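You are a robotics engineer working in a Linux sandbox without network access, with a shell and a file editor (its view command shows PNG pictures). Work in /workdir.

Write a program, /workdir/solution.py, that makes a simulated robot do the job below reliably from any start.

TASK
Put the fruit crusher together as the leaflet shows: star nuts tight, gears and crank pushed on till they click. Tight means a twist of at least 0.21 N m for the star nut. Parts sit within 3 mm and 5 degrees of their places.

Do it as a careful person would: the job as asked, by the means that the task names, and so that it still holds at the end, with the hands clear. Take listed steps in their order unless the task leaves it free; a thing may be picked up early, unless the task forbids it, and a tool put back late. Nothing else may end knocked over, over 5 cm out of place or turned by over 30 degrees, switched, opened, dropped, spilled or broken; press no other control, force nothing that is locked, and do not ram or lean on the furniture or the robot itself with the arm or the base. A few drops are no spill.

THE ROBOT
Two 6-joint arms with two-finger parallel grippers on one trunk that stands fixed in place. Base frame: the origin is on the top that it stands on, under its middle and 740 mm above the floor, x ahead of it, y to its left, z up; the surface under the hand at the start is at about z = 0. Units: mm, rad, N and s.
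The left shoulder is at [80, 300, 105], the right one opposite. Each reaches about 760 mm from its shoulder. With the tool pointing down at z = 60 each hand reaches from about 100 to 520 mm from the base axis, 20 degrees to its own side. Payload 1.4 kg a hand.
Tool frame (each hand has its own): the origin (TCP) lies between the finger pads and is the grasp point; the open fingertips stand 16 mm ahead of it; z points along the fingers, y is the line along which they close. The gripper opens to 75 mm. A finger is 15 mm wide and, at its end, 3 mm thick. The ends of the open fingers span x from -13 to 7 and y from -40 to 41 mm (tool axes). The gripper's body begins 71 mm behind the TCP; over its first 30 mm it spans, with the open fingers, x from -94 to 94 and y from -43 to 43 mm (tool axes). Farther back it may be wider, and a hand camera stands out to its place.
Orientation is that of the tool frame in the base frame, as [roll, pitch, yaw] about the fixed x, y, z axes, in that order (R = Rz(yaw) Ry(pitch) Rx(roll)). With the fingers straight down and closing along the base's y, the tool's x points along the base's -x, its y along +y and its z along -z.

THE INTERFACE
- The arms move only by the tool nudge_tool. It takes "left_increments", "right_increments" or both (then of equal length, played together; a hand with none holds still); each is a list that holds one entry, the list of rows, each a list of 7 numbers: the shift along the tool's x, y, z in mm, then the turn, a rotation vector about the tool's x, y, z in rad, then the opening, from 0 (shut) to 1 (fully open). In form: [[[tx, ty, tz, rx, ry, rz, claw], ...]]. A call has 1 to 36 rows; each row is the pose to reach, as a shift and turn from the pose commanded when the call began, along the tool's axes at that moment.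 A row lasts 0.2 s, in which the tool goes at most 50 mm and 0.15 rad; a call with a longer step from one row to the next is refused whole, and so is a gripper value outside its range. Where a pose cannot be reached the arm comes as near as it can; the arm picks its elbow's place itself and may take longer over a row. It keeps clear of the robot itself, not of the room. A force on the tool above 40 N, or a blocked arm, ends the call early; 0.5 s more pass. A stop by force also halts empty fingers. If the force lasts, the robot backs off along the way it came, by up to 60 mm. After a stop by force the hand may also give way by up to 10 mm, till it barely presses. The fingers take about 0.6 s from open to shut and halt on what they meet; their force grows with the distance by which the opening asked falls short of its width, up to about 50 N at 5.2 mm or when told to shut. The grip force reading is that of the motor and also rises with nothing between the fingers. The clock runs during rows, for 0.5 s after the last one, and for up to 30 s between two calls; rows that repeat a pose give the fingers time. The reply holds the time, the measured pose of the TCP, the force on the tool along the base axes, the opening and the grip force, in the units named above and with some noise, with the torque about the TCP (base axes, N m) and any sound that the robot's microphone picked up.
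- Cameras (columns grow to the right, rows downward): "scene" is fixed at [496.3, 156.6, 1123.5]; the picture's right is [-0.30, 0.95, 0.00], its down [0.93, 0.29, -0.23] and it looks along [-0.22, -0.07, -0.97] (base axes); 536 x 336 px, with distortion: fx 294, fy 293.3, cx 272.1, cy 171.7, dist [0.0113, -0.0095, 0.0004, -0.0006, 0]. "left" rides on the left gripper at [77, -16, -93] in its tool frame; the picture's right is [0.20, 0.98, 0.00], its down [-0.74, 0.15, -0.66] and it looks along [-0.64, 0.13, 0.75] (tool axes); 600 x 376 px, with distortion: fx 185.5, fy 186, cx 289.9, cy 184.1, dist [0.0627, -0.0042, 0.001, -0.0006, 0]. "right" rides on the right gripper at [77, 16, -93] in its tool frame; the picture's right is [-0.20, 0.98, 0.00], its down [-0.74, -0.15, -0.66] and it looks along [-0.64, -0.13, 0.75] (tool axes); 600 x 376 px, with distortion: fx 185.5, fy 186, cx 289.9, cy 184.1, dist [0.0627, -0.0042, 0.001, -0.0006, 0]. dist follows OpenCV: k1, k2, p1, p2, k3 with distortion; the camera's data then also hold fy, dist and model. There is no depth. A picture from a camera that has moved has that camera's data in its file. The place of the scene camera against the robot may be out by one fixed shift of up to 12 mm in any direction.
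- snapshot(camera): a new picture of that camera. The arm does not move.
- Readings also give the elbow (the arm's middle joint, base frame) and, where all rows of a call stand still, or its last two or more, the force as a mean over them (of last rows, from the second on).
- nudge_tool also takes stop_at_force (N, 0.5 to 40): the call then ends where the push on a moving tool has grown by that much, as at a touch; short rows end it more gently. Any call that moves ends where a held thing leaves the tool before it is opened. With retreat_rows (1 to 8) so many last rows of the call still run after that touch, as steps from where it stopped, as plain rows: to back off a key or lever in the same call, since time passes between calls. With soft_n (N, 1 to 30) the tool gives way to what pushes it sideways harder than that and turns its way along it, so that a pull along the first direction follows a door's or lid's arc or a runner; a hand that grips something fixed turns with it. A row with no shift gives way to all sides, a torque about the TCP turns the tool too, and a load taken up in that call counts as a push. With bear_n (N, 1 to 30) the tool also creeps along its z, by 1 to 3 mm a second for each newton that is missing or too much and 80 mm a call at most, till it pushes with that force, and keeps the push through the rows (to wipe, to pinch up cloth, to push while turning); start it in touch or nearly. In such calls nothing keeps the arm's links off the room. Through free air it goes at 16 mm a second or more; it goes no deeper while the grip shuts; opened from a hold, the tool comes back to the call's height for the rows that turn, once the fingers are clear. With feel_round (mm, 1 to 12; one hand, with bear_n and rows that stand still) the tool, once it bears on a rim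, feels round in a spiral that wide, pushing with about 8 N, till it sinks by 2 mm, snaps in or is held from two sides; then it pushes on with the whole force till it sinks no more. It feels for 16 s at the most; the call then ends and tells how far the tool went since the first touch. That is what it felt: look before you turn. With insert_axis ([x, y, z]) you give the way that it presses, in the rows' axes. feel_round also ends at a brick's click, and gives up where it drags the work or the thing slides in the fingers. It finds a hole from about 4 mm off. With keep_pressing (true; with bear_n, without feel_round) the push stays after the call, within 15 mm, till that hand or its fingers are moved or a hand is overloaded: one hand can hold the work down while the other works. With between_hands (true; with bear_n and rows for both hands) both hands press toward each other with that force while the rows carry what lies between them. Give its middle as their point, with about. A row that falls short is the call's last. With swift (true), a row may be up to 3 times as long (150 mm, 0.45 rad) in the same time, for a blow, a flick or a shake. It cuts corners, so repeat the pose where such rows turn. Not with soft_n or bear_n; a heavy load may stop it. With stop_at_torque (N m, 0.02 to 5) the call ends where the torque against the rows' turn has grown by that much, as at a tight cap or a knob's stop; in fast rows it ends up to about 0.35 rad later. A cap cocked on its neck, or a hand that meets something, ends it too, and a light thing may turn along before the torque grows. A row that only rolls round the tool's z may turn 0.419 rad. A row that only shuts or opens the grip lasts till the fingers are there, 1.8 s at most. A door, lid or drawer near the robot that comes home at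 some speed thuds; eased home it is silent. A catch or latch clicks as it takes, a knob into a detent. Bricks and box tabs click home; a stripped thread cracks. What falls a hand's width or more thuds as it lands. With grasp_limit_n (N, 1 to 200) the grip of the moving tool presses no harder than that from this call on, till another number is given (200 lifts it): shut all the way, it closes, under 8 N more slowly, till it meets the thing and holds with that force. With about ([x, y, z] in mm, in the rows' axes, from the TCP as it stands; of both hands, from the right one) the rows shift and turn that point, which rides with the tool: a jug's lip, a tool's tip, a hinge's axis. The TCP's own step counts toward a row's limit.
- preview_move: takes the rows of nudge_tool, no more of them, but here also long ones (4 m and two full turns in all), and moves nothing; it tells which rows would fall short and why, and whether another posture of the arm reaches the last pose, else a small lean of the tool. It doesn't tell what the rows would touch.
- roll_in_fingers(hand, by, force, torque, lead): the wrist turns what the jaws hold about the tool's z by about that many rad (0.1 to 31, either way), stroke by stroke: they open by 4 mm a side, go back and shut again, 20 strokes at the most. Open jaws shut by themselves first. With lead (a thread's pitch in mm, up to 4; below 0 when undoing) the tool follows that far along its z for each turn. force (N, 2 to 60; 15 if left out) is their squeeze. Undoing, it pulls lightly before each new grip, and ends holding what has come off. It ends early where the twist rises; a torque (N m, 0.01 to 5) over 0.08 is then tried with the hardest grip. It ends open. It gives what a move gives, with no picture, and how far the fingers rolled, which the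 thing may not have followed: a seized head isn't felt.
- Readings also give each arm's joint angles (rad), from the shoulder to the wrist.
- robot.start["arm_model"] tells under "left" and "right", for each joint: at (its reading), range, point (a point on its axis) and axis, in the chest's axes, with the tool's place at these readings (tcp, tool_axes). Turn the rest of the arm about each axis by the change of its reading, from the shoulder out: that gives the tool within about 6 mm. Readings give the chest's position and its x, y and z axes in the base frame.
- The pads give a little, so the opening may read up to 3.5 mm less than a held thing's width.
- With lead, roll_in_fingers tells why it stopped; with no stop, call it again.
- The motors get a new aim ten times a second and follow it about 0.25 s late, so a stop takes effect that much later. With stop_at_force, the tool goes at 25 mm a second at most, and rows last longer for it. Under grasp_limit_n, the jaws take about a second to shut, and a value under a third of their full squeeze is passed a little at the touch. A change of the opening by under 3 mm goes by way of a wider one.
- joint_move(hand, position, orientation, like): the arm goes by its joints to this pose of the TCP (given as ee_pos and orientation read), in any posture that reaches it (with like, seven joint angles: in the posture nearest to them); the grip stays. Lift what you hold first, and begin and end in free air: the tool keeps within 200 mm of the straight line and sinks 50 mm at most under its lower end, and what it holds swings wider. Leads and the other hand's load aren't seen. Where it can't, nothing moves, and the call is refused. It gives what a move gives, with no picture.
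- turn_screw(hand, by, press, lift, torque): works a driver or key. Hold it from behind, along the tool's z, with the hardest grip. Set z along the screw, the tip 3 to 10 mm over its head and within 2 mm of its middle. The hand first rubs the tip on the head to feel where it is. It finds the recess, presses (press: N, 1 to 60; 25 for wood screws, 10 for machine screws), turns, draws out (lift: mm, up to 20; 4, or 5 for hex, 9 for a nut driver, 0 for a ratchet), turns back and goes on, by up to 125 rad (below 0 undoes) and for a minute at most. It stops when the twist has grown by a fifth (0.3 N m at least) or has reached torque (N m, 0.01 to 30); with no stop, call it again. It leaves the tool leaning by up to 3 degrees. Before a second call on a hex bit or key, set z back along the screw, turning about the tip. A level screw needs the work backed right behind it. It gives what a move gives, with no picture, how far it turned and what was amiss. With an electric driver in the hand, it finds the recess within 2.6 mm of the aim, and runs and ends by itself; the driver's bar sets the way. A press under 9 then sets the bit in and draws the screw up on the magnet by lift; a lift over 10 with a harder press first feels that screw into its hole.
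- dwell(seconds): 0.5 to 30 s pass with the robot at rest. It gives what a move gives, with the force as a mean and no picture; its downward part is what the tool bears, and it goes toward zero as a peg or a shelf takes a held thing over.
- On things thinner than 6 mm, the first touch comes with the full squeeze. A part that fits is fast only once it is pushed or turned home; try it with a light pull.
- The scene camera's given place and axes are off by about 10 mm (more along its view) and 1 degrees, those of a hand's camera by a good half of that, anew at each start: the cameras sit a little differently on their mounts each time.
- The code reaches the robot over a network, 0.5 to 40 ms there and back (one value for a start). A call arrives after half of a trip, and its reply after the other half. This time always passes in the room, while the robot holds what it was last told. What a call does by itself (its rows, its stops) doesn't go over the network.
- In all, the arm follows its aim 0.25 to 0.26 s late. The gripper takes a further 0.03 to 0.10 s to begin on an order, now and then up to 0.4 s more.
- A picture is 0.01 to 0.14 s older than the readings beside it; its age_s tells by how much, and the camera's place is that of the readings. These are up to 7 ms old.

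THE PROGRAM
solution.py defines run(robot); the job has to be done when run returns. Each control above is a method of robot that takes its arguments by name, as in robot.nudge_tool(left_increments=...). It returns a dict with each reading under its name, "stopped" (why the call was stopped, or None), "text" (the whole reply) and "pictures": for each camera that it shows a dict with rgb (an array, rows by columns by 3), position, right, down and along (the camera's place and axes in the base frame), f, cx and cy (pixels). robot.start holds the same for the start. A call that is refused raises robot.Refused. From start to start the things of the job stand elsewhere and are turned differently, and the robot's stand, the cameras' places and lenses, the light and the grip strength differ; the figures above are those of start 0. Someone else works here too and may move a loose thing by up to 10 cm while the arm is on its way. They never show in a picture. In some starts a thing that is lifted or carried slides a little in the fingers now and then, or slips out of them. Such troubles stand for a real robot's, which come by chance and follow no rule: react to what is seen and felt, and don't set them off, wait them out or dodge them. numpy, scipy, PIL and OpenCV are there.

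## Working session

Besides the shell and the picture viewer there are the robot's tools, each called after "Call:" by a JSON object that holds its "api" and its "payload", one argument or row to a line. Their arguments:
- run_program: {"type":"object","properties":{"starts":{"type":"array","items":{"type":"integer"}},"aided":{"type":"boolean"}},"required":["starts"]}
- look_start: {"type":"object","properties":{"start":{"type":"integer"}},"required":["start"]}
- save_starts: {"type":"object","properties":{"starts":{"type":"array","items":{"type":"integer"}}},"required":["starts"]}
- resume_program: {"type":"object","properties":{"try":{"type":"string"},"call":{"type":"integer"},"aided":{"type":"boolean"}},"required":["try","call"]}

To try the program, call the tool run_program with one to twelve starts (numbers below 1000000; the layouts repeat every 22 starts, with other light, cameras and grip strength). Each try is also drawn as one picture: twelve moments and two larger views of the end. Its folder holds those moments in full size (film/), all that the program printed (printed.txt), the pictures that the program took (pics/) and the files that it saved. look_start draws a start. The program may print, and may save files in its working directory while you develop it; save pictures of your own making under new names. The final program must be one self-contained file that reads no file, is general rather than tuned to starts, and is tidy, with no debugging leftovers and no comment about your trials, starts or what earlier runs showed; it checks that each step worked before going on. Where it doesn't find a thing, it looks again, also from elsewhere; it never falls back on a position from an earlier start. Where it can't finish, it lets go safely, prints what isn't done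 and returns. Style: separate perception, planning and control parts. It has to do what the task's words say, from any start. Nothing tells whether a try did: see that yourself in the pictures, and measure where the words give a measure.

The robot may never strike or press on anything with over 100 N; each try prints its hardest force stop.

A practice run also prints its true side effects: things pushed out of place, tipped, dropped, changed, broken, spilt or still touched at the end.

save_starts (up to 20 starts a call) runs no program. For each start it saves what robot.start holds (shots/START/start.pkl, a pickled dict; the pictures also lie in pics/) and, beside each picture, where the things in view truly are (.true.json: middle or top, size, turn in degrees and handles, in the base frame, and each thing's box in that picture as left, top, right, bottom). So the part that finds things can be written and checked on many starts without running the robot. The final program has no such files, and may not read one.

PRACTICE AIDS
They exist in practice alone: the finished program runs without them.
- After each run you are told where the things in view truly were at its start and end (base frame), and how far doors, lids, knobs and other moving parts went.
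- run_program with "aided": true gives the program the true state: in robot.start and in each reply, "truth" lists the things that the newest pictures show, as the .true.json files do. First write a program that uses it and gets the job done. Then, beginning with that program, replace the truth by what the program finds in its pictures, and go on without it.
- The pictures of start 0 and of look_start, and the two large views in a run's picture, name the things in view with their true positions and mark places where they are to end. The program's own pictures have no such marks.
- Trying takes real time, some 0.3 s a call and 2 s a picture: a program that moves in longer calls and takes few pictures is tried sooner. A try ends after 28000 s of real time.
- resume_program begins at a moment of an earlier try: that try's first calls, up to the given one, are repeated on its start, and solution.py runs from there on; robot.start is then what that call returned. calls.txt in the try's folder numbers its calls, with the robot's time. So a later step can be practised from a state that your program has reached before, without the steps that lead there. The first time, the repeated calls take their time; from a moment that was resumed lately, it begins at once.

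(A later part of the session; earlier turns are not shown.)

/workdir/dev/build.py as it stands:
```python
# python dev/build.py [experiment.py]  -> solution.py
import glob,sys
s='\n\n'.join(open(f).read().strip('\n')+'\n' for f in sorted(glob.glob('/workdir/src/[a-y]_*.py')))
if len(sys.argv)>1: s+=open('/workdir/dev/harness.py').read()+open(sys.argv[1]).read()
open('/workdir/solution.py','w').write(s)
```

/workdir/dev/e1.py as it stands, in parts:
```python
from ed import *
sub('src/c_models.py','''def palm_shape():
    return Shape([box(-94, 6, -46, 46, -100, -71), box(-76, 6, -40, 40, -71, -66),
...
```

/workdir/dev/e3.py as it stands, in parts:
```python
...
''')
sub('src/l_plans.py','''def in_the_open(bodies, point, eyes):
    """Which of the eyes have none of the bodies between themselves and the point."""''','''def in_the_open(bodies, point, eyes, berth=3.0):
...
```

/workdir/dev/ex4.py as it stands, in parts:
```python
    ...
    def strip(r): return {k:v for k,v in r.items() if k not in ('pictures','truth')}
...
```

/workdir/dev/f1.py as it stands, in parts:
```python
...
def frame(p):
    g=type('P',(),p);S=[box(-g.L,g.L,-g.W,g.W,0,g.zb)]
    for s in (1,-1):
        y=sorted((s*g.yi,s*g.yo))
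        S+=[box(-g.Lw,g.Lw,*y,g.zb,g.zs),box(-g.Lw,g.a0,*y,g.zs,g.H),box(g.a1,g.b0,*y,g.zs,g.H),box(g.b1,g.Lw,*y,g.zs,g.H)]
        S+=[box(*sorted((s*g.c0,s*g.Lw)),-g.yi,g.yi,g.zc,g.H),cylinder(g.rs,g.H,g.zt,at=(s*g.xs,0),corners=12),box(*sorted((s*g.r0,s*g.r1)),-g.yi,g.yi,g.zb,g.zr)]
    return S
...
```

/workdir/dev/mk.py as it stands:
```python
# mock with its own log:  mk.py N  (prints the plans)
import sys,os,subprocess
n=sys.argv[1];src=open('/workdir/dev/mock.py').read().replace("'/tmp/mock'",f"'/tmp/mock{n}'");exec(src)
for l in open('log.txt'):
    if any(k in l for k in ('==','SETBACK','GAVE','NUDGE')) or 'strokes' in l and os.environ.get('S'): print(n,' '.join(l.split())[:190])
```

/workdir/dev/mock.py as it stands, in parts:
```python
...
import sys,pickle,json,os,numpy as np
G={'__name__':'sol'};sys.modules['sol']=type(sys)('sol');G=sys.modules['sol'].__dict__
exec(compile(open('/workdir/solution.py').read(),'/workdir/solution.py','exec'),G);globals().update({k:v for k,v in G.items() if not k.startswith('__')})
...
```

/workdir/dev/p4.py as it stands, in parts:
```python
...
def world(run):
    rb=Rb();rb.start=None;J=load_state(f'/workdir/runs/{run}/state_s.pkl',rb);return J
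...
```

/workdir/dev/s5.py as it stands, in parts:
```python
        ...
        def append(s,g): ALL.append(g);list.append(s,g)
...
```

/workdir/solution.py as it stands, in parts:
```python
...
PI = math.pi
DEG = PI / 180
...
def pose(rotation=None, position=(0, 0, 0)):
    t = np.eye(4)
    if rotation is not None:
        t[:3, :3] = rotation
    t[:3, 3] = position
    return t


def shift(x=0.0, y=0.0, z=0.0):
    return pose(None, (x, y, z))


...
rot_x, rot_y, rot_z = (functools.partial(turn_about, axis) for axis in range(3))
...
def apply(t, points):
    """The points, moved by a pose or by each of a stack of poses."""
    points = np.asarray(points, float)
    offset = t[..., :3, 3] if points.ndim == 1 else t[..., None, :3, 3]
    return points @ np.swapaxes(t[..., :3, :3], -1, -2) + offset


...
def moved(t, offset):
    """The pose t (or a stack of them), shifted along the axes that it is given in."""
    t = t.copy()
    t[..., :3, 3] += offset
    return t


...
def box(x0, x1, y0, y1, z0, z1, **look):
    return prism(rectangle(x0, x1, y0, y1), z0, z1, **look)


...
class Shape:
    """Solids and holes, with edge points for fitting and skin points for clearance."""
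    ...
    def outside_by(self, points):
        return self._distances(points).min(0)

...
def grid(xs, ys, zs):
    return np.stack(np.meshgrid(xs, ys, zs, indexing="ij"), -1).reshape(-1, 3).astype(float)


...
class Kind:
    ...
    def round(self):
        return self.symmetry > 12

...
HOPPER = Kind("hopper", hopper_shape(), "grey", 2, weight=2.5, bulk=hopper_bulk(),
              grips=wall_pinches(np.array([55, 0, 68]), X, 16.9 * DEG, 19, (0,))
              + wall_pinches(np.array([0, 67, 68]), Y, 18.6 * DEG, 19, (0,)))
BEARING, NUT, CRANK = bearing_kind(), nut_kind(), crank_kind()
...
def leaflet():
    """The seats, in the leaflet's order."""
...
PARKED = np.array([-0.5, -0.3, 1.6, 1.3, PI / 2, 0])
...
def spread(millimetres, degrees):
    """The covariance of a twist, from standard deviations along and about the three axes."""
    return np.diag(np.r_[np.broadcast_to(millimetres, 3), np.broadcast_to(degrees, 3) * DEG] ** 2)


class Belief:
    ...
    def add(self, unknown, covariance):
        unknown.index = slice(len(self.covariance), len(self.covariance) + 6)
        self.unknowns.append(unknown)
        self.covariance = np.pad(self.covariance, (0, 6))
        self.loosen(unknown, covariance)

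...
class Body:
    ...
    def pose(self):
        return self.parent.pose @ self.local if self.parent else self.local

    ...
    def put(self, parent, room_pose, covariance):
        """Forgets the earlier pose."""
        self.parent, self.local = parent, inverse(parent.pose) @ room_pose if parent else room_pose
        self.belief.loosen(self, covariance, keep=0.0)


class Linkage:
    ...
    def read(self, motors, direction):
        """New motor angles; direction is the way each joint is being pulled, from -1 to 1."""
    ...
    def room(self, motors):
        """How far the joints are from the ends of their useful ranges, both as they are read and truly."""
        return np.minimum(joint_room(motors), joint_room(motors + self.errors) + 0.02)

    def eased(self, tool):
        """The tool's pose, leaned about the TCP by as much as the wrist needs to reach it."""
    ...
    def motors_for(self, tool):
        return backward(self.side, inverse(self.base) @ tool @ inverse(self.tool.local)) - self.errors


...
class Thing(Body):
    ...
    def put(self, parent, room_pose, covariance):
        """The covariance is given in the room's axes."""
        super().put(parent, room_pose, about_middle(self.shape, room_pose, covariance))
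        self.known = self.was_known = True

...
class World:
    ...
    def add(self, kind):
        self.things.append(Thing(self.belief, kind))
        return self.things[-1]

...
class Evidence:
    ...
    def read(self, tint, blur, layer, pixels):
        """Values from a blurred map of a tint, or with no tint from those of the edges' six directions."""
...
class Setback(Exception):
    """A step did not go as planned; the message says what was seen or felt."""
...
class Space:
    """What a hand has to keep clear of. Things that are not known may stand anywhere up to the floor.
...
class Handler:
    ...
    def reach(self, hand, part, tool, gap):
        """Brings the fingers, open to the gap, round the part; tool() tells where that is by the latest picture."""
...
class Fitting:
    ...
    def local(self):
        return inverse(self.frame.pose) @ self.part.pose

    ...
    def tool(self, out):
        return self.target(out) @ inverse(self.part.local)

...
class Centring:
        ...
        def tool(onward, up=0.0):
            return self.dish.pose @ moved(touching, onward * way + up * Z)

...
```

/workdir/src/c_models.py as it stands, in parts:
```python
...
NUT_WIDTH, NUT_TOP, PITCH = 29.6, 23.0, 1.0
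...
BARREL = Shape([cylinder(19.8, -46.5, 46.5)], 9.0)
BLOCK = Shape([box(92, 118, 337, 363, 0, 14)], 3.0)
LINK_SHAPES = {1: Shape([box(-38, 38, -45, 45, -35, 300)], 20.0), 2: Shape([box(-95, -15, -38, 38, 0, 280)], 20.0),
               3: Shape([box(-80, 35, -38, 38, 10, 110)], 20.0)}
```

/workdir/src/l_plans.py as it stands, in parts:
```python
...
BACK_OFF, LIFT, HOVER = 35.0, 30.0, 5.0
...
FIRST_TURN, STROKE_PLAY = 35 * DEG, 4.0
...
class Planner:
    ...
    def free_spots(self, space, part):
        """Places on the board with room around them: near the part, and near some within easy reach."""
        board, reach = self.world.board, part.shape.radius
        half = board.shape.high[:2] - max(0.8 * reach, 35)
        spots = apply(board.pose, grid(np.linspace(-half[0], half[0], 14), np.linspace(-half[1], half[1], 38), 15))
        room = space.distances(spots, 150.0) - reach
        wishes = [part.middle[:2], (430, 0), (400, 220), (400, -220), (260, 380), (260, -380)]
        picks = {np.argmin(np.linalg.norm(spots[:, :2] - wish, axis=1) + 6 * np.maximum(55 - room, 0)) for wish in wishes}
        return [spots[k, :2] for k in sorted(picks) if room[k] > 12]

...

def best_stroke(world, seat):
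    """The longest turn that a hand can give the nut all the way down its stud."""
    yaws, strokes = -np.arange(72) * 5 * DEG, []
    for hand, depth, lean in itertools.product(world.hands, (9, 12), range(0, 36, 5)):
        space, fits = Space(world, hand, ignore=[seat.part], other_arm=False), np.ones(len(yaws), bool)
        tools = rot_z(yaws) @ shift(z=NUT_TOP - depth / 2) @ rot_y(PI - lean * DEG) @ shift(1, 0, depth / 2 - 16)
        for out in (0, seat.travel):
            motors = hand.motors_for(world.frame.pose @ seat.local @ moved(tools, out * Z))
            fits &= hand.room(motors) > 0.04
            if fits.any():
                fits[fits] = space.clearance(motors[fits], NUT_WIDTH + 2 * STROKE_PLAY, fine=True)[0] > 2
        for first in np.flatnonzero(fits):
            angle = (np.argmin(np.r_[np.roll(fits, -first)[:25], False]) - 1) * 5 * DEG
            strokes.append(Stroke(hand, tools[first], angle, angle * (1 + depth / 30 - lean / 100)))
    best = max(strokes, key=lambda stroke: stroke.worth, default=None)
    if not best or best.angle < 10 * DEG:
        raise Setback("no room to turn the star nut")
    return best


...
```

View /workdir/dev/o21.png

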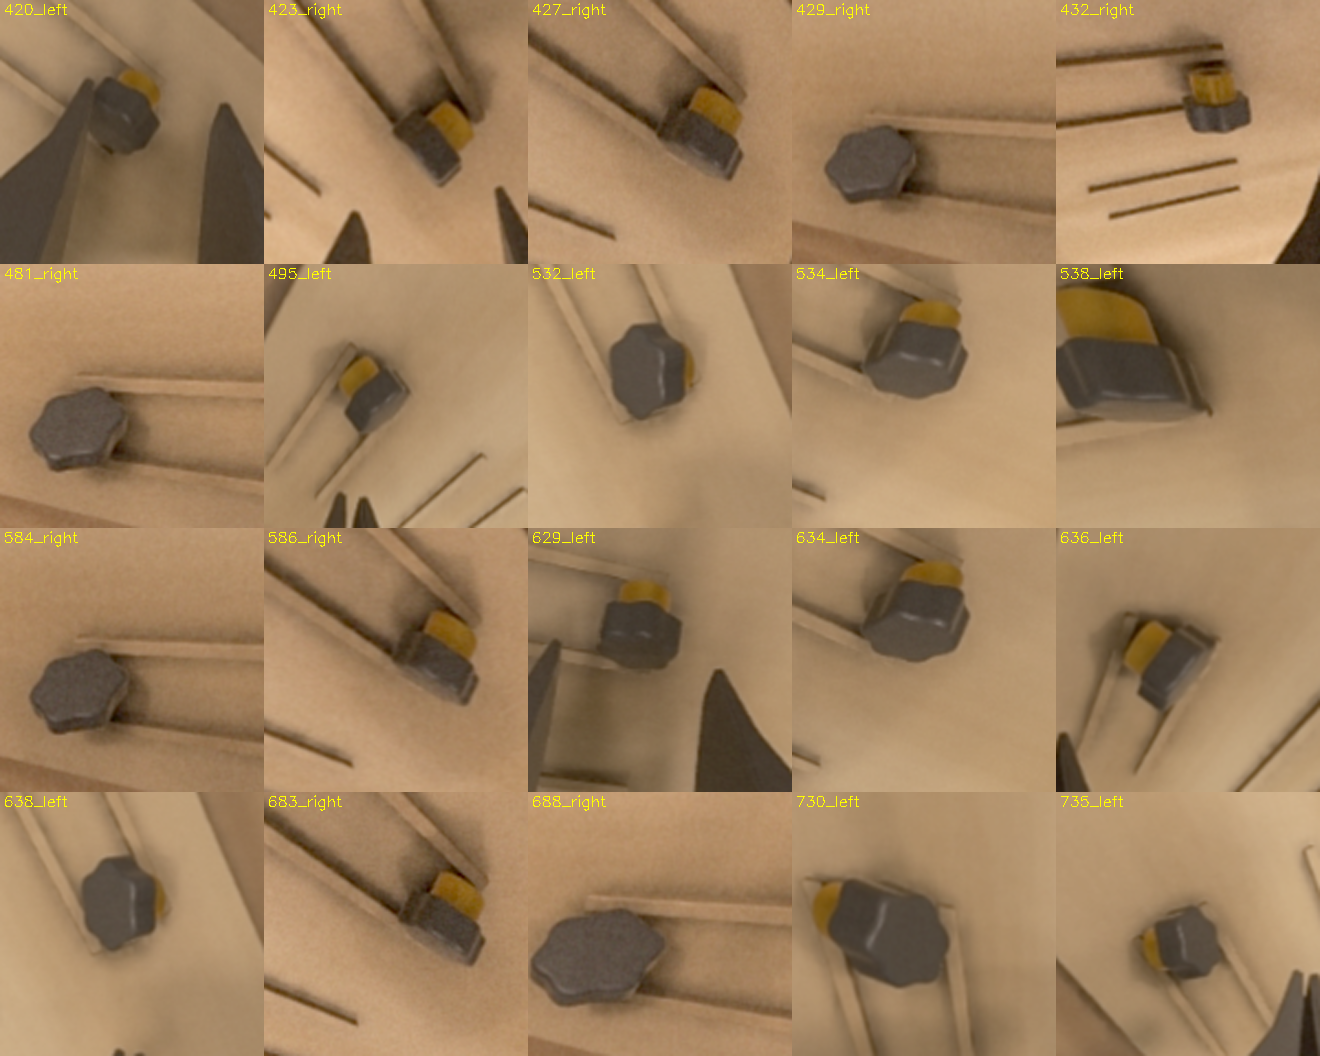

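```bash
cd /workdir/src; cat j_finding.py; grep -n "^NUT = \|def nut_\|^NUT_" -A10 d_kinds.py | head -70; grep -n "class Kind" -A62 d_kinds.py
```

```text
# ======================================================================
# Perception III: finding things that may lie anywhere
# ======================================================================

CELL = 3.0
KIND_GROUPS = {(FRAME,): ("green",), (BLACK_ROLLER,): ("black",), (HOPPER, DISH, WHITE_ROLLER): ("white", "grey"),
               (CRANK,): ("red",), (NUT, BLACK_GEAR): ("black",), (BEARING,): ("brass",), (NUT,): ("brass",),
               (WHITE_GEAR,): ("white",)}
LYING_FLAT = spread((20, 20, 0.4), (0.4, 0.4, 15))


class Guess(Thing):
    """That a thing of some kind lies at some place: a belief of its own, with what each picture says to it."""

    def __init__(self, kind, placed, covariance):
        super().__init__(Belief(), kind)
        self.put(None, placed, covariance)
        self.sightings = {}

    @property
    def support(self):
        return sum(min(s.share, s.length / 150)
                   * max(min(s.score - LIKELY_FIT, max(s.tint - 0.12, s.edges - 0.72)), -0.15)
                   for s in self.sightings.values())

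    @property
    def is_seen_from_two_sides(self):
        rays = np.array([unit(picture.pose[:3, 3] - self.middle) for picture, sighting in self.sightings.items()
                         if sighting.score > LIKELY_FIT and sighting.share > 0.5])
        return len(rays) > 1 and (rays @ rays.T).min() < math.cos(15 * DEG)

    def is_like(self, other):
        if self.kind is other.kind and self.kind.drive_end:
            return norm((self.pose - other.pose)[:3, 3]) < 5 and abs(self.pose[:3, 2] @ other.pose[:3, 2]) > 0.96
        return (self.kind is other.kind and norm(self.middle - other.middle) < 5
                and self.kind.angle_between(self.pose, other.pose) < 16 * DEG)


class Finder:
    """Gathers pictures, guesses from each what lies where, and weighs each guess in all the others."""

    CONVINCING, LEAD = 0.25, 0.06

    def __init__(self, eyes):
        self.eyes, self.world = eyes, eyes.world
        self.album, self.guesses, self.challenged, self.studied = [], [], [], 0

    def __enter__(self):
        self.unknowns = len(self.world.belief.unknowns)
        return self

    def __exit__(self, *_):
        self.world.belief.keep_first(self.unknowns)

    def add(self, picture):
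        picture.camera = picture.camera.frozen()
        self.album.append(picture)

    def missing(self, kind):
        return [thing for thing in self.world.things if thing.kind is kind and not thing.known]

    def patches(self, picture, tints, height):
        """The middles and areas of tinted patches that no known thing explains, the largest first."""
        xs, ys = np.arange(*WORK_AREA[0], CELL), np.arange(*WORK_AREA[1], CELL)
        points = grid(xs, ys, height)
        seen = apply(inverse(picture.pose), points)
        colours = picture.colours(picture.project(seen).reshape(len(xs), len(ys), 2))
        tinted = np.max([picture.likeness(colours, tint) for tint in tints], axis=0).ravel() > 0.5
        rays = unit(picture.pose[:3, 3] - points)
        tinted &= rays[:, 2] > 0.4
        if "white" in tints:
            tinted &= (points - rays * height / rays[:, 2:])[:, 0] < self.world.board.middle[0] + TABLE_FRONT
        covers = self.eyes.covers(picture) + [(STAND, inverse(picture.pose))]
        tinted[tinted] = picture.in_sight(seen[tinted], covers, margin=4.0)
        mask = cv2.morphologyEx(tinted.reshape(len(xs), len(ys)).astype(np.uint8), cv2.MORPH_CLOSE, np.ones((3, 3)))
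        _, _, stats, middles = cv2.connectedComponentsWithStats(mask)
        patches = [(np.array([xs[0] + CELL * row, ys[0] + CELL * column, height]), CELL ** 2 * cells)
                   for (column, row), cells in zip(middles[1:], stats[1:, cv2.CC_STAT_AREA])]
        return sorted(patches, key=lambda patch: -patch[1])[:14]

    def hints(self, overview):
        """Where the scene camera shows something that is tinted like a missing thing."""
        return [spot for kinds, tints in KIND_GROUPS.items() for spot, area in self.patches(overview, tints, 22.0)
                if any(self.missing(kind) and kind.patch_area[0] < area < kind.patch_area[1] for kind in kinds)]

    def wishes(self, hints):
        """Points to look at, and how much each is wished for: hints and guesses most, and where a thing last was."""
        cells = grid(np.arange(*WORK_AREA[0], 40) + 20, np.arange(*WORK_AREA[1], 40) + 20, 22)
        points = np.vstack([cells, *hints])
        wishes = np.array([np.clip((110 - self.world.beyond_board(point)[0]) / 80, 0.03, 1) for point in points])
        wishes[len(cells):] *= 15
        for shape, placed in self.world.bodies():
            wishes *= np.linalg.norm((points - apply(placed, shape.middle))[:, :2], axis=1) > shape.radius / 2
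            wishes *= in_the_open([(shape, placed)], apply(placed, shape.middle) + 2000 * Z, points)
        places = [thing.middle * (1, 1, 0) + 22 * Z for thing in self.world.things if thing.was_known and not thing.known]
        for place in places:
            wishes *= 1 + 6 * (np.linalg.norm(points - place, axis=1) < 120)
        spots = [(place, 60) for place in places]
        for guess in self.guesses:
            ends = apply(guess.pose, guess.shape.middle + np.outer(SIGNS, guess.shape.high - guess.shape.middle) / 2)
            spots += [(end * (1, 1, 0) + 22 * Z, 150 * min(guess.support, 0.3)) for end in ends]
        points, wishes = np.vstack([points, *(spot for spot, _ in spots)]), np.r_[wishes, [wish for _, wish in spots]]
        return points[wishes > 0], wishes[wishes > 0]

    def ways_to_lie(self, kind, spot):
        """The poses that a thing can have at a spot, and how freely it may depart from them."""
        step = np.clip(12 / kind.shape.radius, 10 * DEG, 30 * DEG)
        halves = [PI / (kind.symmetry if abs(rest[2, 2]) > 0.99 else 1) for rest in kind.rests]
        turns = [rot_z(yaw) @ rest for rest, half in zip(kind.rests, halves) for yaw in np.arange(-half, half - 0.01, step)]
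        beyond, outward = self.world.beyond_board(spot)
        if kind is FRAME or abs(beyond) > min(kind.shape.radius + 8, 45):
            level = BOARD_TOP if kind is FRAME or beyond < 0 else 0.0
            return [kind.standing(t, *spot[:2], level) for t in turns], spread((3, 3, 0.4), (0.4, 0.4, step / 3 / DEG))
        poses = [kind.standing(t, *spot[:2], BOARD_TOP if beyond < 2 else 0.0) for t in turns]
        for tilt in (10, 20, 30) if kind.round else (20,):
            leaning = turn(np.cross(Z, outward) * tilt * DEG * min(30 / kind.shape.radius, 1))
            poses += [kind.standing(leaning @ t, *spot[:2], 1.0) for t in turns]
        lean = min(150 / kind.shape.radius, 6)
        return poses, spread(4, (lean, lean, step / 3 / DEG))

    def weigh(self, guess, picture):
        """Lets a picture speak for or against a guess, and refine it."""
        if norm(picture.pose[:3, 3] - guess.middle) > 420 and guess.kind is not FRAME:
            return
        view = copy.copy(picture)
        anchor = self.world.frame if self.world.frame.known else picture.camera
        error = self.world.belief.covariance_of(picture.camera.jacobian_from(anchor))
        view.camera = Body(guess.belief, None, picture.pose, error)
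        sighting = self.eyes.sight(view, guess)
        if sighting.share > 0.3:
            guess.sightings[picture] = sighting
            if sighting.seen:
                self.eyes.accept(view, guess, guess.shape, sighting, guess.kind.round)

    def rough_scores(self, evidence, shape, placed, offsets):
        """How well the shape fits when shifted by each offset, times the share of it that shows; and that share."""
        picture = evidence.picture
        back = inverse(picture.pose)
        contour = Contour(picture, shape, back @ placed, picture.covers, most=70)
        if len(contour.pixels) < 12:
            return np.zeros(len(offsets)), 0.0
        blur = np.clip(shape.radius / 35 * picture.focal[0] / norm(apply(back @ placed, shape.middle)), 1.2, 3.2)
        points = apply(back @ placed, contour.edges.points) + (offsets @ back[:3, :3].T)[:, None]
        return contour.share * evidence.scores(contour, picture.project(points), round(2 * blur) / 2 + 0.2), contour.share

    def guesses_at(self, pictures, kind, spot):
        """The likeliest ways for a thing of this kind to lie near a spot, each weighed in the first of the pictures."""
        reach = kind.patch_offset
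        steps = np.linspace(-reach, reach, 2 * int(reach / max(2.3, kind.shape.radius / 22) + 1) + 1)
        offsets, rough, guesses = grid(steps, steps, 0), [], []
        poses, covariance = self.ways_to_lie(kind, spot)
        maps = [picture.evidence_round(spot, kind.shape.radius + reach) for picture in pictures]
        for placed in poses:
            scores, shares = map(sum, zip(*(self.rough_scores(evidence, kind.shape, placed, offsets) for evidence in maps)))
            rough.append(((scores.max() + 0.15) / (shares + 0.6), moved(placed, offsets[scores.argmax()])))
        for _, placed in sorted(rough, key=lambda pair: -pair[0]):
            if sum(guess.pose[2, :3] @ placed[2, :3] > 0.7 for guess in guesses) >= 1 + 5 // len(kind.rests) or len(guesses) > 8:
                continue
            guesses.append(Guess(kind, placed, covariance + spread(np.array([1, 1, 0]) * (1.5 + kind.shape.radius / 30), 0)))
            self.weigh(guesses[-1], pictures[0])
            if len(guesses) > 2 and max(guess.support for guess in guesses) < -0.04:
                break
        return guesses

    def pursue(self, picture, kind, spot, helpers):
        """Adds to the guesses what a picture, with so many others, suggests at a spot; each is weighed in all."""
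        others = [other for other in self.album if other is not picture]
        qualities = view_quality(np.array([other.pose for other in self.album]), spot, self.world.bodies())
        others.sort(key=lambda other: -qualities[self.album.index(other)])
        helpers = [other for other in others[:helpers] if qualities[self.album.index(other)] > 0.1]
        for guess in sorted(self.guesses_at([picture] + helpers, kind, spot), key=lambda guess: -guess.support)[:5]:
            if guess.support > 0 and not any(guess.is_like(other) for other in self.guesses):
                for other in others:
                    if guess.support > -0.1:
                        self.weigh(guess, other)
                self.guesses.append(guess)

    def is_sure(self, guess):
        """Whether the pictures bear a guess out, and better than any other for the same place."""
        rivals = [other.support for other in self.guesses if other.overlaps(guess) and not other.is_like(guess)]
        return (guess.support > self.CONVINCING and guess.is_seen_from_two_sides
                and guess.support > max(rivals, default=0) + self.LEAD * (len(guess.sightings) < 6))

    def adopt(self, guess):
        """Takes a guess for one of the missing things of its kind; these lie level unless something props them."""
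        thing, level = self.missing(guess.kind)[0], guess.kind.at_rest(guess.pose, self.world.ground(guess.middle))
        thing.put(None, level, LYING_FLAT)
        unlevel = max(abs(thing.middle[2] - guess.middle[2]) / 3, guess.kind.angle_between(level, guess.pose) / (7 * DEG))
        if unlevel > (1 if self.world.straddles_edge(guess) else 3):
            thing.put(None, guess.pose, spread(10, 10))
        for picture, sighting in guess.sightings.items():
            if sighting.score > LIKELY_FIT:
                self.eyes.accept(picture, thing, thing.shape, sighting, thing.kind.round)
        self.eyes.tell_ends_apart(thing, guess.sightings)

    def challenge(self, guess):
        """Seeks other ways for the thing to lie at a guess's place, in the pictures that show it best."""
        pictures = sorted(guess.sightings, key=lambda picture: -guess.sightings[picture].length)
        for picture in pictures[:2 * (len(guess.kind.rests) > 1)]:
            self.pursue(picture, guess.kind, guess.middle, 0)
        reversed_guess = Guess(guess.kind, turned(guess.pose, PI * Z, guess.pose[:3, 3]), spread((2, 2, 0.4), (0.4, 0.4, 2)))
        if not guess.kind.drive_end and not any(reversed_guess.is_like(other) for other in self.guesses):
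            for picture in pictures:
                self.weigh(reversed_guess, picture)
            self.guesses.append(reversed_guess)
        self.challenged.append(guess.middle)

    def settle(self, forced=False):
        """Takes the guesses that have become sure into the world, and drops those that cannot hold."""
        for guess in sorted(self.guesses, key=lambda guess: -guess.support):
            if guess.support > self.CONVINCING and all(norm(guess.middle - place) > 15 for place in self.challenged):
                self.challenge(guess)
        for guess in sorted(self.guesses, key=lambda guess: -guess.support):
            if guess.support < 0 or not self.missing(guess.kind) or not self.world.has_room(guess):
                self.guesses.remove(guess)
            elif self.is_sure(guess) or forced and guess.support > self.CONVINCING / 2:
                self.adopt(guess)
                self.guesses.remove(guess)

    def leads(self, pictures, kinds):
        """The patches in the pictures that may be things of these kinds, the most promising first."""
        leads, least = [], min(kind.patch_area[0] for kind in kinds)
        for picture in pictures:
            leads += [(view_quality(picture.pose[None], spot)[0] * min(area / least, 4), picture, spot, area)
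                      for spot, area in self.patches(picture, KIND_GROUPS[kinds], 22.0) if area > least]
        return [lead[1:] for lead in sorted(leads, key=lambda lead: -lead[0]) if lead[0] > 0.25]

    def study(self):
        """Goes through the pictures that are new."""
        new, self.studied = self.album[self.studied:], len(self.album)
        for guess, picture in itertools.product(self.guesses, new):
            self.weigh(guess, picture)
        for kinds in (kinds for kinds in KIND_GROUPS if any(map(self.missing, kinds))):
            tried = []
            for picture, spot, area in self.leads(new, kinds):
                found = [thing for thing in self.world.things if thing.known and thing.kind in kinds]
                tries = sum(norm(spot - other) < 25 for other in tried)
                if tries < 3 and all(norm(spot - thing.middle) > 0.9 * thing.shape.radius for thing in found):
                    tried.append(spot)
                    for kind in filter(self.missing, kinds):
                        if kind.patch_area[0] < area < kind.patch_area[1]:
                            self.pursue(picture, kind, spot, 2 * (tries == 1))
                    self.settle()
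        self.settle()
163:def nut_kind():
164-    knob = grid(0, (-2, 2), (13, 16, 19, 22))
165-    grips = (pinches(knob, X, NUT_WIDTH, -Z, steps(-45, 45), [(Z, 4)])
166-             + pinches(knob, X, NUT_WIDTH, -Z, range(-45, 46, 15), [(Z, 14.5)])
167-             + pinches(knob, X, NUT_WIDTH, -Z, steps(-90, -30), [(Z, 2.5), (Y, -11)], mounts=False)
168-             + pinches(knob, X, NUT_WIDTH, -Z, steps(-150, -90), [(-Z, -20.5), (Y, -11)], mounts=False))
169-    return Kind("star nut", nut_shape(), "black", 6, (np.eye(4), rot_x(92 * DEG), rot_x(69 * DEG), rot_x(PI)),
170-                grips, 0.3, 20 * DEG)
171-
172-
173-def gear_kind(tint):
57:class Kind:
58-    """What is known of a thing beforehand. The first of its rests is the one that it is put down in.
59-
60-    bulk is a hollow thing's shape with the hollow filled.
61-    """
62-    name: str
63-    shape: Shape
64-    tint: str = None
65-    symmetry: int = 1
66-    rests: tuple = (np.eye(4),)
67-    grips: list = ()
68-    weight: float = 0.3
69-    teeter: float = 0.0
70-    drive_end: Shape = None
71-    bulk: Shape = None
72-
73-    @property
74-    def small(self):
75-        return self.shape.radius < 60
76-
77-    @property
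78-    def height(self):
79-        """How high the thing may stand."""
80-        return max(np.ptp(apply(rest, self.shape.corners)[:, 2]) for rest in self.rests)
81-
82-    @property
83-    def patch_area(self):
84-        """The least and the most of the ground that the thing's tint may cover in a picture."""
85-        x, y, z = np.sort(self.shape.high - self.shape.low)
86-        return (0.1 if self.tint in ("grey", "red") else 0.2) * y * z, 3.5 * (x + y) * z
87-
88-    @property
89-    def patch_offset(self):
90-        """How far that patch's middle may lie from the thing's."""
91-        return max((0.8 if self.tint == "grey" else 0.45) * self.shape.radius, 9)
92-
93-    @property
94-    def round(self):
95-        return self.symmetry > 12
96-
97-    @property
98-    def symmetries(self):
99-        return rot_z(np.arange(self.symmetry) * 2 * PI / self.symmetry)
100-
101-    def angle_between(self, a, b):
102-        """By how much two poses of the thing are turned against each other, but for its symmetry."""
103-        return math.acos(min((np.trace(a[:3, :3].T @ (b @ self.symmetries)[:, :3, :3], axis1=1, axis2=2).max() - 1) / 2, 1))
104-
105-    def standing(self, rotation, x, y, z):
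106-        """The pose with this rotation in which the thing's middle is over x, y and its foot at z."""
107-        middle, foot = apply(rotation, self.shape.middle), apply(rotation, self.shape.corners)[:, 2].min()
108-        return moved(rotation, (x - middle[0], y - middle[1], z - foot))
109-
110-    def leans(self, rest):
111-        """A rotation that the thing rests in and those from which it falls back into it, each with its cost."""
112-        tilts = [share * self.teeter * axis for share in (0.5, -0.5, 1, -1) for axis in (X, Y) if self.teeter]
113-        return np.array([rest] + [turn(tilt) @ rest for tilt in tilts]), 5 * np.array([0] + [norm(tilt) for tilt in tilts])
114-
115-    def nearest_rest(self, placed):
116-        """The number of the rest that a pose comes nearest to, and the direction in the thing that is then up."""
117-        ups = np.array([(rest @ self.symmetries)[:, 2, :3] for rest in self.rests])
118-        rest, symmetry = np.unravel_index((ups @ placed[2, :3]).argmax(), ups.shape[:2])
119-        return rest, ups[rest, symmetry]
```

```bash
cd /workdir/dev; export OMP_NUM_THREADS=1 OPENBLAS_NUM_THREADS=1
python - <<'EOF'
def sub(f,old,new):
    p='/workdir/src/'+f; s=open(p).read(); assert s.count(old)==1,(f,old); open(p,'w').write(s.replace(old,new))
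sub('c_models.py','''BLOCK = Shape([box(92, 118, 337, 363, 0, 14)], 3.0)
''','''BLOCK = Shape([box(92, 118, 337, 363, 0, 14)], 3.0)
ROLLER_CRADLES = Shape([box(x - 16, x + 16, 130, 212, 0, 4) for x in (-116, -31)], 9.0)
''')
sub('l_plans.py','''        """Places on the board with room around them: near the part, and near some within easy reach."""''','''        """Level places on the board with room around them: near the part, and near some within easy reach."""''')
sub('l_plans.py','''        spots = apply(board.pose, grid(np.linspace(-half[0], half[0], 14), np.linspace(-half[1], half[1], 38), 15))
''','''        spots = grid(np.linspace(-half[0], half[0], 14), np.linspace(-half[1], half[1], 38), 0)
        spots = apply(board.pose, spots[ROLLER_CRADLES.outside_by(spots) > min(reach, 40) + 5] + 15 * Z)
''')
sub('l_plans.py','''        space, fits = Space(world, hand, ignore=[seat.part], other_arm=False), np.ones(len(yaws), bool)
        tools = rot_z(yaws) @ shift(z=NUT_TOP - depth / 2) @ rot_y(PI - lean * DEG) @ shift(1, 0, depth / 2 - 16)
''','''        space = Space(world, hand, ignore=[seat.part], other_arm=False)
        tools = rot_z(yaws) @ shift(z=NUT_TOP - depth / 2) @ rot_y(PI - lean * DEG) @ shift(1, 0, depth / 2 - 16)
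        backed_off = world.frame.pose @ seat.local @ moved(tools, seat.travel * Z) @ shift(z=-BACK_OFF - 5)
        fits = np.isfinite(hand.motors_for(backed_off)).all(1)
''')
EOF
python build.py xmock.py
cat > k24.py <<'EOF'
import numpy as np
res={}
for tag,f in (('old','/workdir/keep/solution_030.py'),('new','/workdir/keep/tmp_new.py')):
    G={'__name__':tag}; import sys,types; m=types.ModuleType(tag); sys.modules[tag]=m; exec(open(f).read(),m.__dict__); globals().update({k:v for k,v in m.__dict__.items() if not k.startswith('__')})
    for Fy,seed in ((10,0),(10,1),(10,2),(60,3)):
        rng=np.random.default_rng(seed); W=World(); W.board.put(None,shift(330,Fy+10,12),spread(1,1)); W.frame.put(None,shift(290,Fy,12),spread(1,1))
        seats=leaflet(); hs=[s for s in seats if s.kind is HOPPER][0]; h=W.add(HOPPER); h.put(W.frame,W.frame.pose@hs.local,spread(1,1))
        for hand in W.hands: hand.offsets.values=rng.normal(0,[.014,.014,.014,.055,.028,.038]); hand.read(PARKED,np.zeros(6))
        s=max([s for s in seats if s.kind is NUT],key=lambda s:s.local[0,3]); s.part=W.add(NUT); s.part.put(W.frame,W.frame.pose@s.local,spread(1,1))
        k=best_stroke(W,s); T=W.frame.pose@s.local@shift(z=s.travel-1)@rot_z(-k.angle)@k.tool@shift(z=-35)
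        print(tag,Fy,seed,k.hand.name,round(k.angle/DEG),np.round(k.tool[2,2],2),np.round(k.hand.motors_for(k.hand.eased(T)),2),flush=True)
EOF
cp /workdir/solution.py /workdir/keep/tmp_mock.py; python - <<'EOF'
import glob
open('/workdir/keep/tmp_new.py','w').write('\n\n'.join(open(f).read().strip('\n')+'\n' for f in sorted(glob.glob('/workdir/src/[a-y]_*.py'))))
EOF
(timeout 170 python mk.py 21 | cut -c1-150 | grep "nut\|together\|Not done\|SETB\|clock\|crank") & timeout 120 python k24.py; wait
```

```text
old 10 0 left 25 -0.97 [0.74 0.53 0.86 1.4  1.66 0.28]
old 10 1 left 10 -0.97 [0.73 0.39 1.09 1.28 1.62 0.27]
old 10 2 right 10 -0.82 [ 0.59  0.5   0.96  1.41  0.99 -1.07]
old 60 3 left 45 -0.97 [0.61 0.49 0.97 1.47 1.64 0.21]
new 10 0 left 25 -0.97 [0.74 0.53 0.86 1.4  1.66 0.28]
new 10 1 left 10 -0.97 [0.73 0.39 1.09 1.28 1.62 0.27]
new 10 2 right 10 -0.82 [ 0.59  0.5   0.96  1.41  0.99 -1.07]
new 60 3 left 45 -0.97 [0.61 0.49 0.97 1.47 1.64 0.21]
The fruit crusher is put together.
clock 982 cpu 89 {'calls': 489, 'pics': 119}
21 347.6 == star nut left lies [197. 410. 12.] grip [ 0. 0.5 -0.9] [ 0. -5.8 31.5] final [193.5 -34.4 149.8] [ 0.1 -0.5 -0.9] 6.7 cpu56
21 363.0 == star nut left held [196.9 409.9 41.6] grip [-0. 0.5 -0.9] [ 0. -5.8 31.6] final [193.5 -34.4 149.9] [ 0.1 -0.5 -0.9] 4.3 cpu56
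21 544.4 == star nut right lies [116. 178. 12.] grip [ 0. -0.6 -0.8] [ 0. 7.6 19.2] rest [ 392.4 -211.5 31.2] [ 0.6 -0. -0.8] 10.9 cpu67
21 553.8 == star nut right held [116. 178. 40.9] grip [ 0. -0.6 -0.8] [-0. 7.4 20.2] rest [ 392.6 -211.5 32.2] [ 0.6 -0. -0.8] 11.2 cpu72
21 569.3 == star nut right lies [ 400. -211.5 23.5] grip [ 0. -0.3 -1. ] [ 0. 5.2 21.3] final [379.8 -40. 139.6] [ 0.3 -0. -1. ] 5.8 cpu76
21 576.6 == star nut right held [ 399.9 -211.5 53. ] grip [-0. -0.3 -1. ] [-0. 5.1 21.3] final [379.9 -40. 139.6] [ 0.3 -0. -1. ] 5.6 cpu76
21 895.8 == crank left lies [507. 139. 26.] grip [ 0. 0.6 -0.8] [ 57.6 -11. 42.9] rest [411. 127.6 42.1] [ 0.6 -0.1 -0.8] 12.5 cpu86
21 914.5 == crank left held [507.1 139.3 55.7] grip [-0. 0.6 -0.8] [ 57.6 -10.9 42.9] rest [411.1 127.5 42.1] [ 0.6 -0.1 -0.8] 11.5 cpu88
21 924.5 == crank left lies [436.4 149.5 37.8] grip [ 0.4 0. -0.9] [-6.3 0. 23. ] final [308.9 71. 100. ] [ 0.2 -0.9 -0.3] 7.1 cpu88
21 935.2 == crank left held [436.3 149.5 67.2] grip [ 0.4 -0. -0.9] [-6.3 -0. 23. ] final [308.9 71. 100. ] [ 0.2 -0.9 -0.3] 7.3 cpu89
```

```bash
cd /workdir/dev; export OMP_NUM_THREADS=1 OPENBLAS_NUM_THREADS=1
cat > k24.py <<'EOF'
import numpy as np,sys,types
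tag,f=sys.argv[1:3]
m=types.ModuleType(tag); sys.modules[tag]=m; exec(open(f).read(),m.__dict__); globals().update({k:v for k,v in m.__dict__.items() if not k.startswith('__')})
o=[]
for seed in range(36):
    Fy=10
    rng=np.random.default_rng(seed); W=World(); W.board.put(None,shift(330,Fy+10,12),spread(1,1)); W.frame.put(None,shift(290+rng.normal(0,3),Fy,12),spread(1,1))
    seats=leaflet(); hs=[s for s in seats if s.kind is HOPPER][0]; h=W.add(HOPPER); h.put(W.frame,W.frame.pose@hs.local,spread(1,1))
    for hand in W.hands: hand.offsets.values=rng.normal(0,[.014,.014,.014,.055,.028,.038]); hand.read(PARKED,np.zeros(6))
    s=max([s for s in seats if s.kind is NUT],key=lambda s:s.local[0,3]); s.part=W.add(NUT); s.part.put(W.frame,W.frame.pose@s.local,spread(1,1))
    try: k=best_stroke(W,s)
    except Setback: o.append('NONE'); continue
    T=W.frame.pose@s.local@shift(z=s.travel-1)@rot_z(-k.angle)@k.tool@shift(z=-35)
    o.append(f"{k.hand.name[0]}{round(k.angle/DEG)}"+('' if np.isfinite(k.hand.motors_for(k.hand.eased(T))).all() else '!NAN'))
print(tag,' '.join(o))
EOF
timeout 60 python k24.py old /workdir/keep/solution_030.py & timeout 60 python k24.py new /workdir/keep/tmp_new.py; wait
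```

```text
new l20 l25 l25 l15 r10 l30 l25 l20 r15 l30 l25 l25 l30 l20 l20 l30 l30 NONE l30 l30 l30 l25 l30 l25 l20 l25 l30 l20 l30 l30 l20 l30 l15 r10 l30 l30
old l20 l30 l30 l15 r15!NAN l30 l25 l20 r15!NAN l30 l25 l25 l30 l25 l20 l30 l30 NONE l30 l30 l30 l25 l30 l30 l20 l25 l30 l25 l30 l30 l20 l30 l15 r10 l30 l30
```

```bash
cd /workdir/dev; export OMP_NUM_THREADS=1 OPENBLAS_NUM_THREADS=1
python - <<'EOF'
def sub(f,old,new):
    p='/workdir/src/'+f; s=open(p).read(); assert s.count(old)==1,(f,old); open(p,'w').write(s.replace(old,new))
sub('l_plans.py','''def best_stroke(world, seat):
    """The longest turn that a hand can give the nut all the way down its stud."""
''','''def possible_strokes(world, seat, joint_margin, margin):
    """The turns that a hand can give the nut all the way down its stud."""
''')
sub('l_plans.py','fits &= hand.room(motors) > 0.04','fits &= hand.room(motors) > joint_margin')
sub('l_plans.py','NUT_WIDTH + 2 * STROKE_PLAY, fine=True)[0] > 2','NUT_WIDTH + 2 * STROKE_PLAY, fine=True)[0] > margin')
sub('l_plans.py','''    best = max(strokes, key=lambda stroke: stroke.worth, default=None)
    if not best or best.angle < 10 * DEG:
        raise Setback("no room to turn the star nut")
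    return best
''','''    return strokes


def best_stroke(world, seat):
    """The longest turn of the nut; the margins are cut only if there is none otherwise."""
    for margins in ((0.04, 2.0), (0.0, 0.5)):
        best = max(possible_strokes(world, seat, *margins), key=lambda stroke: stroke.worth, default=None)
        if best and best.angle >= 10 * DEG:
            return best
    raise Setback("no room to turn the star nut")
''')
EOF
python build.py; sed -i 's/range(36)/(0,4,8,17)/' k24.py; timeout 40 python k24.py new /workdir/solution.py; grep -c harness /workdir/solution.py; cp /workdir/solution.py /workdir/keep/solution_032.py
```

```text
new l20 r10 r15 l30
0
```

Call:
{"api": "run_program", "payload": {
  "starts": [122,87,123],
  "aided": false
}}

```text
start 122: the program ran to its end; ended at 1283 s after 508 calls; force stops 0; side effects: none; picture: runs/032_start122/film.png
truly, at the start (base frame, mm): pulp dish middle [250.0, -140.0, 30.0], turned 90.0 degrees; bearing middle [485.0, -236.0, 29.0], turned -3.0 degrees; bearing middle [494.0, -93.0, 29.0], turned -154.0 degrees; bearing middle [484.0, -308.0, 29.0], turned 105.0 degrees; bearing middle [135.0, 35.0, 17.0], turned 61.0 degrees; long-shafted roller middle [214.0, 209.0, 32.0], turned 0.0 degrees; short-shafted roller middle [299.0, 200.0, 32.0], turned 0.0 degrees; hopper middle [258.0, -324.0, 46.0], turned 103.0 degrees; white gear middle [461.0, 14.0, 22.0], turned -137.0 degrees; black gear middle [472.0, 281.0, 22.0], turned 71.0 degrees; crank middle [450.0, 139.0, 38.0], turned -53.0 degrees; star nut middle [229.0, 430.0, 24.0], turned -179.0 degrees; star nut middle [132.0, 170.0, 12.0], turned -108.0 degrees; crusher board middle [330.0, 20.0, 13.0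], turned 90.0 degrees; crusher frame middle [290.0, 10.0, 70.0], turned 90.0 degrees; pink straining cloth middle [399.0, 729.0, 13.0], its own corners [[316.0, 848.0, 1.0], [301.0, 629.0, 2.0], [470.0, 603.0, 2.0], [475.0, 837.0, 1.0]], 37% lying open
truly, at the end (base frame, mm): bearing middle [268.0, 66.0, 99.0], turned -91.0 degrees; bearing middle [312.0, 65.0, 99.0], turned 90.0 degrees; long-shafted roller middle [311.0, 27.0, 95.0], turned 0.0 degrees; short-shafted roller middle [268.0, 18.0, 95.0], turned -1.0 degrees; hopper middle [289.0, 10.0, 151.0], turned 89.0 degrees; white gear middle [311.0, 85.0, 95.0], turned 0.0 degrees; black gear middle [268.0, 86.0, 95.0], turned 179.0 degrees; crank middle [311.0, 131.0, 67.0], turned -3.0 degrees; star nut middle [195.0, 10.0, 131.0], turned 148.0 degrees; star nut middle [385.0, 10.0, 131.0], turned 172.0 degrees; pink straining cloth middle [399.0, 729.0, 13.0], its own corners [[316.0, 848.0, 1.0], [301.0, 629.0, 2.0], [470.0, 603.0, 2.0], [475.0, 837.0, 1.0]], 37% lying open
The fruit crusher is put together.

start 87: the program ran to its end; ended at 1396 s after 664 calls; force stops 0; side effects: none; picture: runs/032_start87/film.png
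truly, at the start (base frame, mm): pulp dish middle [200.0, -351.0, 30.0], turned 117.0 degrees; bearing middle [446.0, -17.0, 29.0], turned -166.0 degrees; bearing middle [472.0, -178.0, 29.0], turned 30.0 degrees; bearing middle [143.0, -87.0, 17.0], turned -78.0 degrees; bearing middle [338.0, -424.0, 29.0], turned -161.0 degrees; long-shafted roller middle [214.0, 159.0, 32.0], turned 0.0 degrees; short-shafted roller middle [299.0, 149.0, 32.0], turned 0.0 degrees; hopper middle [442.0, -443.0, 46.0], turned 176.0 degrees; white gear middle [471.0, 311.0, 22.0], turned 104.0 degrees; black gear middle [504.0, -118.0, 18.0], turned 75.0 degrees; crank middle [507.0, 139.0, 26.0], turned -92.0 degrees; star nut middle [116.0, 178.0, 12.0], turned -120.0 degrees; star nut middle [197.0, 410.0, 12.0], turned -136.0 degrees; crusher frame middle [290.0, -40.0, 70.0], turned 90.0 degrees; crusher board middle [330.0, -30.0, 13.0], turned 90.0 degrees; pink straining cloth middle [399.0, 679.0, 13.0], its own corners [[316.0, 798.0, 1.0], [301.0, 579.0, 2.0], [470.0, 553.0, 2.0], [475.0, 787.0, 1.0]], 37% lying open
truly, at the end (base frame, mm): long-shafted roller middle [311.0, -22.0, 95.0], turned -180.0 degrees; short-shafted roller middle [267.0, -32.0, 95.0], turned 0.0 degrees; hopper middle [290.0, -40.0, 151.0], turned -90.0 degrees; white gear middle [311.0, 36.0, 95.0], turned 0.0 degrees; black gear middle [267.0, 36.0, 95.0], turned 0.0 degrees; crank middle [308.0, 82.0, 67.0], turned -180.0 degrees; star nut middle [385.0, -40.0, 131.0], turned -11.0 degrees; star nut middle [195.0, -40.0, 131.0], turned -167.0 degrees; pink straining cloth middle [399.0, 679.0, 13.0], its own corners [[316.0, 798.0, 1.0], [301.0, 579.0, 2.0], [470.0, 553.0, 2.0], [475.0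, 787.0, 1.0]], 37% lying open; crusher frame middle [290.0, -40.0, 70.0], turned 90.0 degrees
the right hand does not get round the star nut
the right hand does not get round the star nut
The fruit crusher is put together.

start 123: the program ran to its end; ended at 1176 s after 553 calls; force stops 0; side effects: none; picture: runs/032_start123/film.png
truly, at the start (base frame, mm): pulp dish middle [250.0, -40.0, 30.0], turned 90.0 degrees; bearing middle [325.0, -284.0, 29.0], turned 112.0 degrees; bearing middle [429.0, -53.0, 29.0], turned 167.0 degrees; bearing middle [367.0, -87.0, 29.0], turned 150.0 degrees; bearing middle [437.0, 37.0, 29.0], turned -105.0 degrees; long-shafted roller middle [214.0, 309.0, 32.0], turned 0.0 degrees; short-shafted roller middle [299.0, 300.0, 32.0], turned 0.0 degrees; hopper middle [280.0, -190.0, 46.0], turned 90.0 degrees; white gear middle [489.0, 108.0, 22.0], turned -39.0 degrees; black gear middle [403.0, 270.0, 22.0], turned -129.0 degrees; crank middle [318.0, 506.0, 38.0], turned -41.0 degrees; star nut middle [480.0, 213.0, 24.0], turned -137.0 degrees; star nut middle [166.0, 440.0, 24.0], turned 21.0 degrees; crusher board middle [330.0, 120.0, 13.0], turned 90.0 degrees; crusher frame middle [290.0, 110.0, 70.0], turned 90.0 degrees
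truly, at the end (base frame, mm): pulp dish middle [289.0, 110.0, 38.0], turned 92.0 degrees; bearing middle [311.0, 166.0, 99.0], turned -90.0 degrees; bearing middle [267.0, 166.0, 99.0], turned 91.0 degrees; long-shafted roller middle [312.0, 128.0, 95.0], turned 0.0 degrees; short-shafted roller middle [268.0, 118.0, 95.0], turned -179.0 degrees; hopper middle [290.0, 109.0, 151.0], turned 90.0 degrees; white gear middle [312.0, 186.0, 95.0], turned -180.0 degrees; black gear middle [267.0, 186.0, 95.0], turned 1.0 degrees; crank middle [313.0, 232.0, 67.0], turned 0.0 degrees; star nut middle [385.0, 110.0, 131.0], turned -112.0 degrees; star nut middle [195.0, 110.0, 131.0], turned -159.0 degrees; crusher frame middle [290.0, 110.0, 70.0], turned 90.0 degrees; crusher board middle [330.0, 120.0, 13.0], turned 90.0 degrees
The fruit crusher is put together.
```

```bash
cmp /workdir/solution.py /workdir/runs/032_start87/solution.py && echo same
```

```text
same
```

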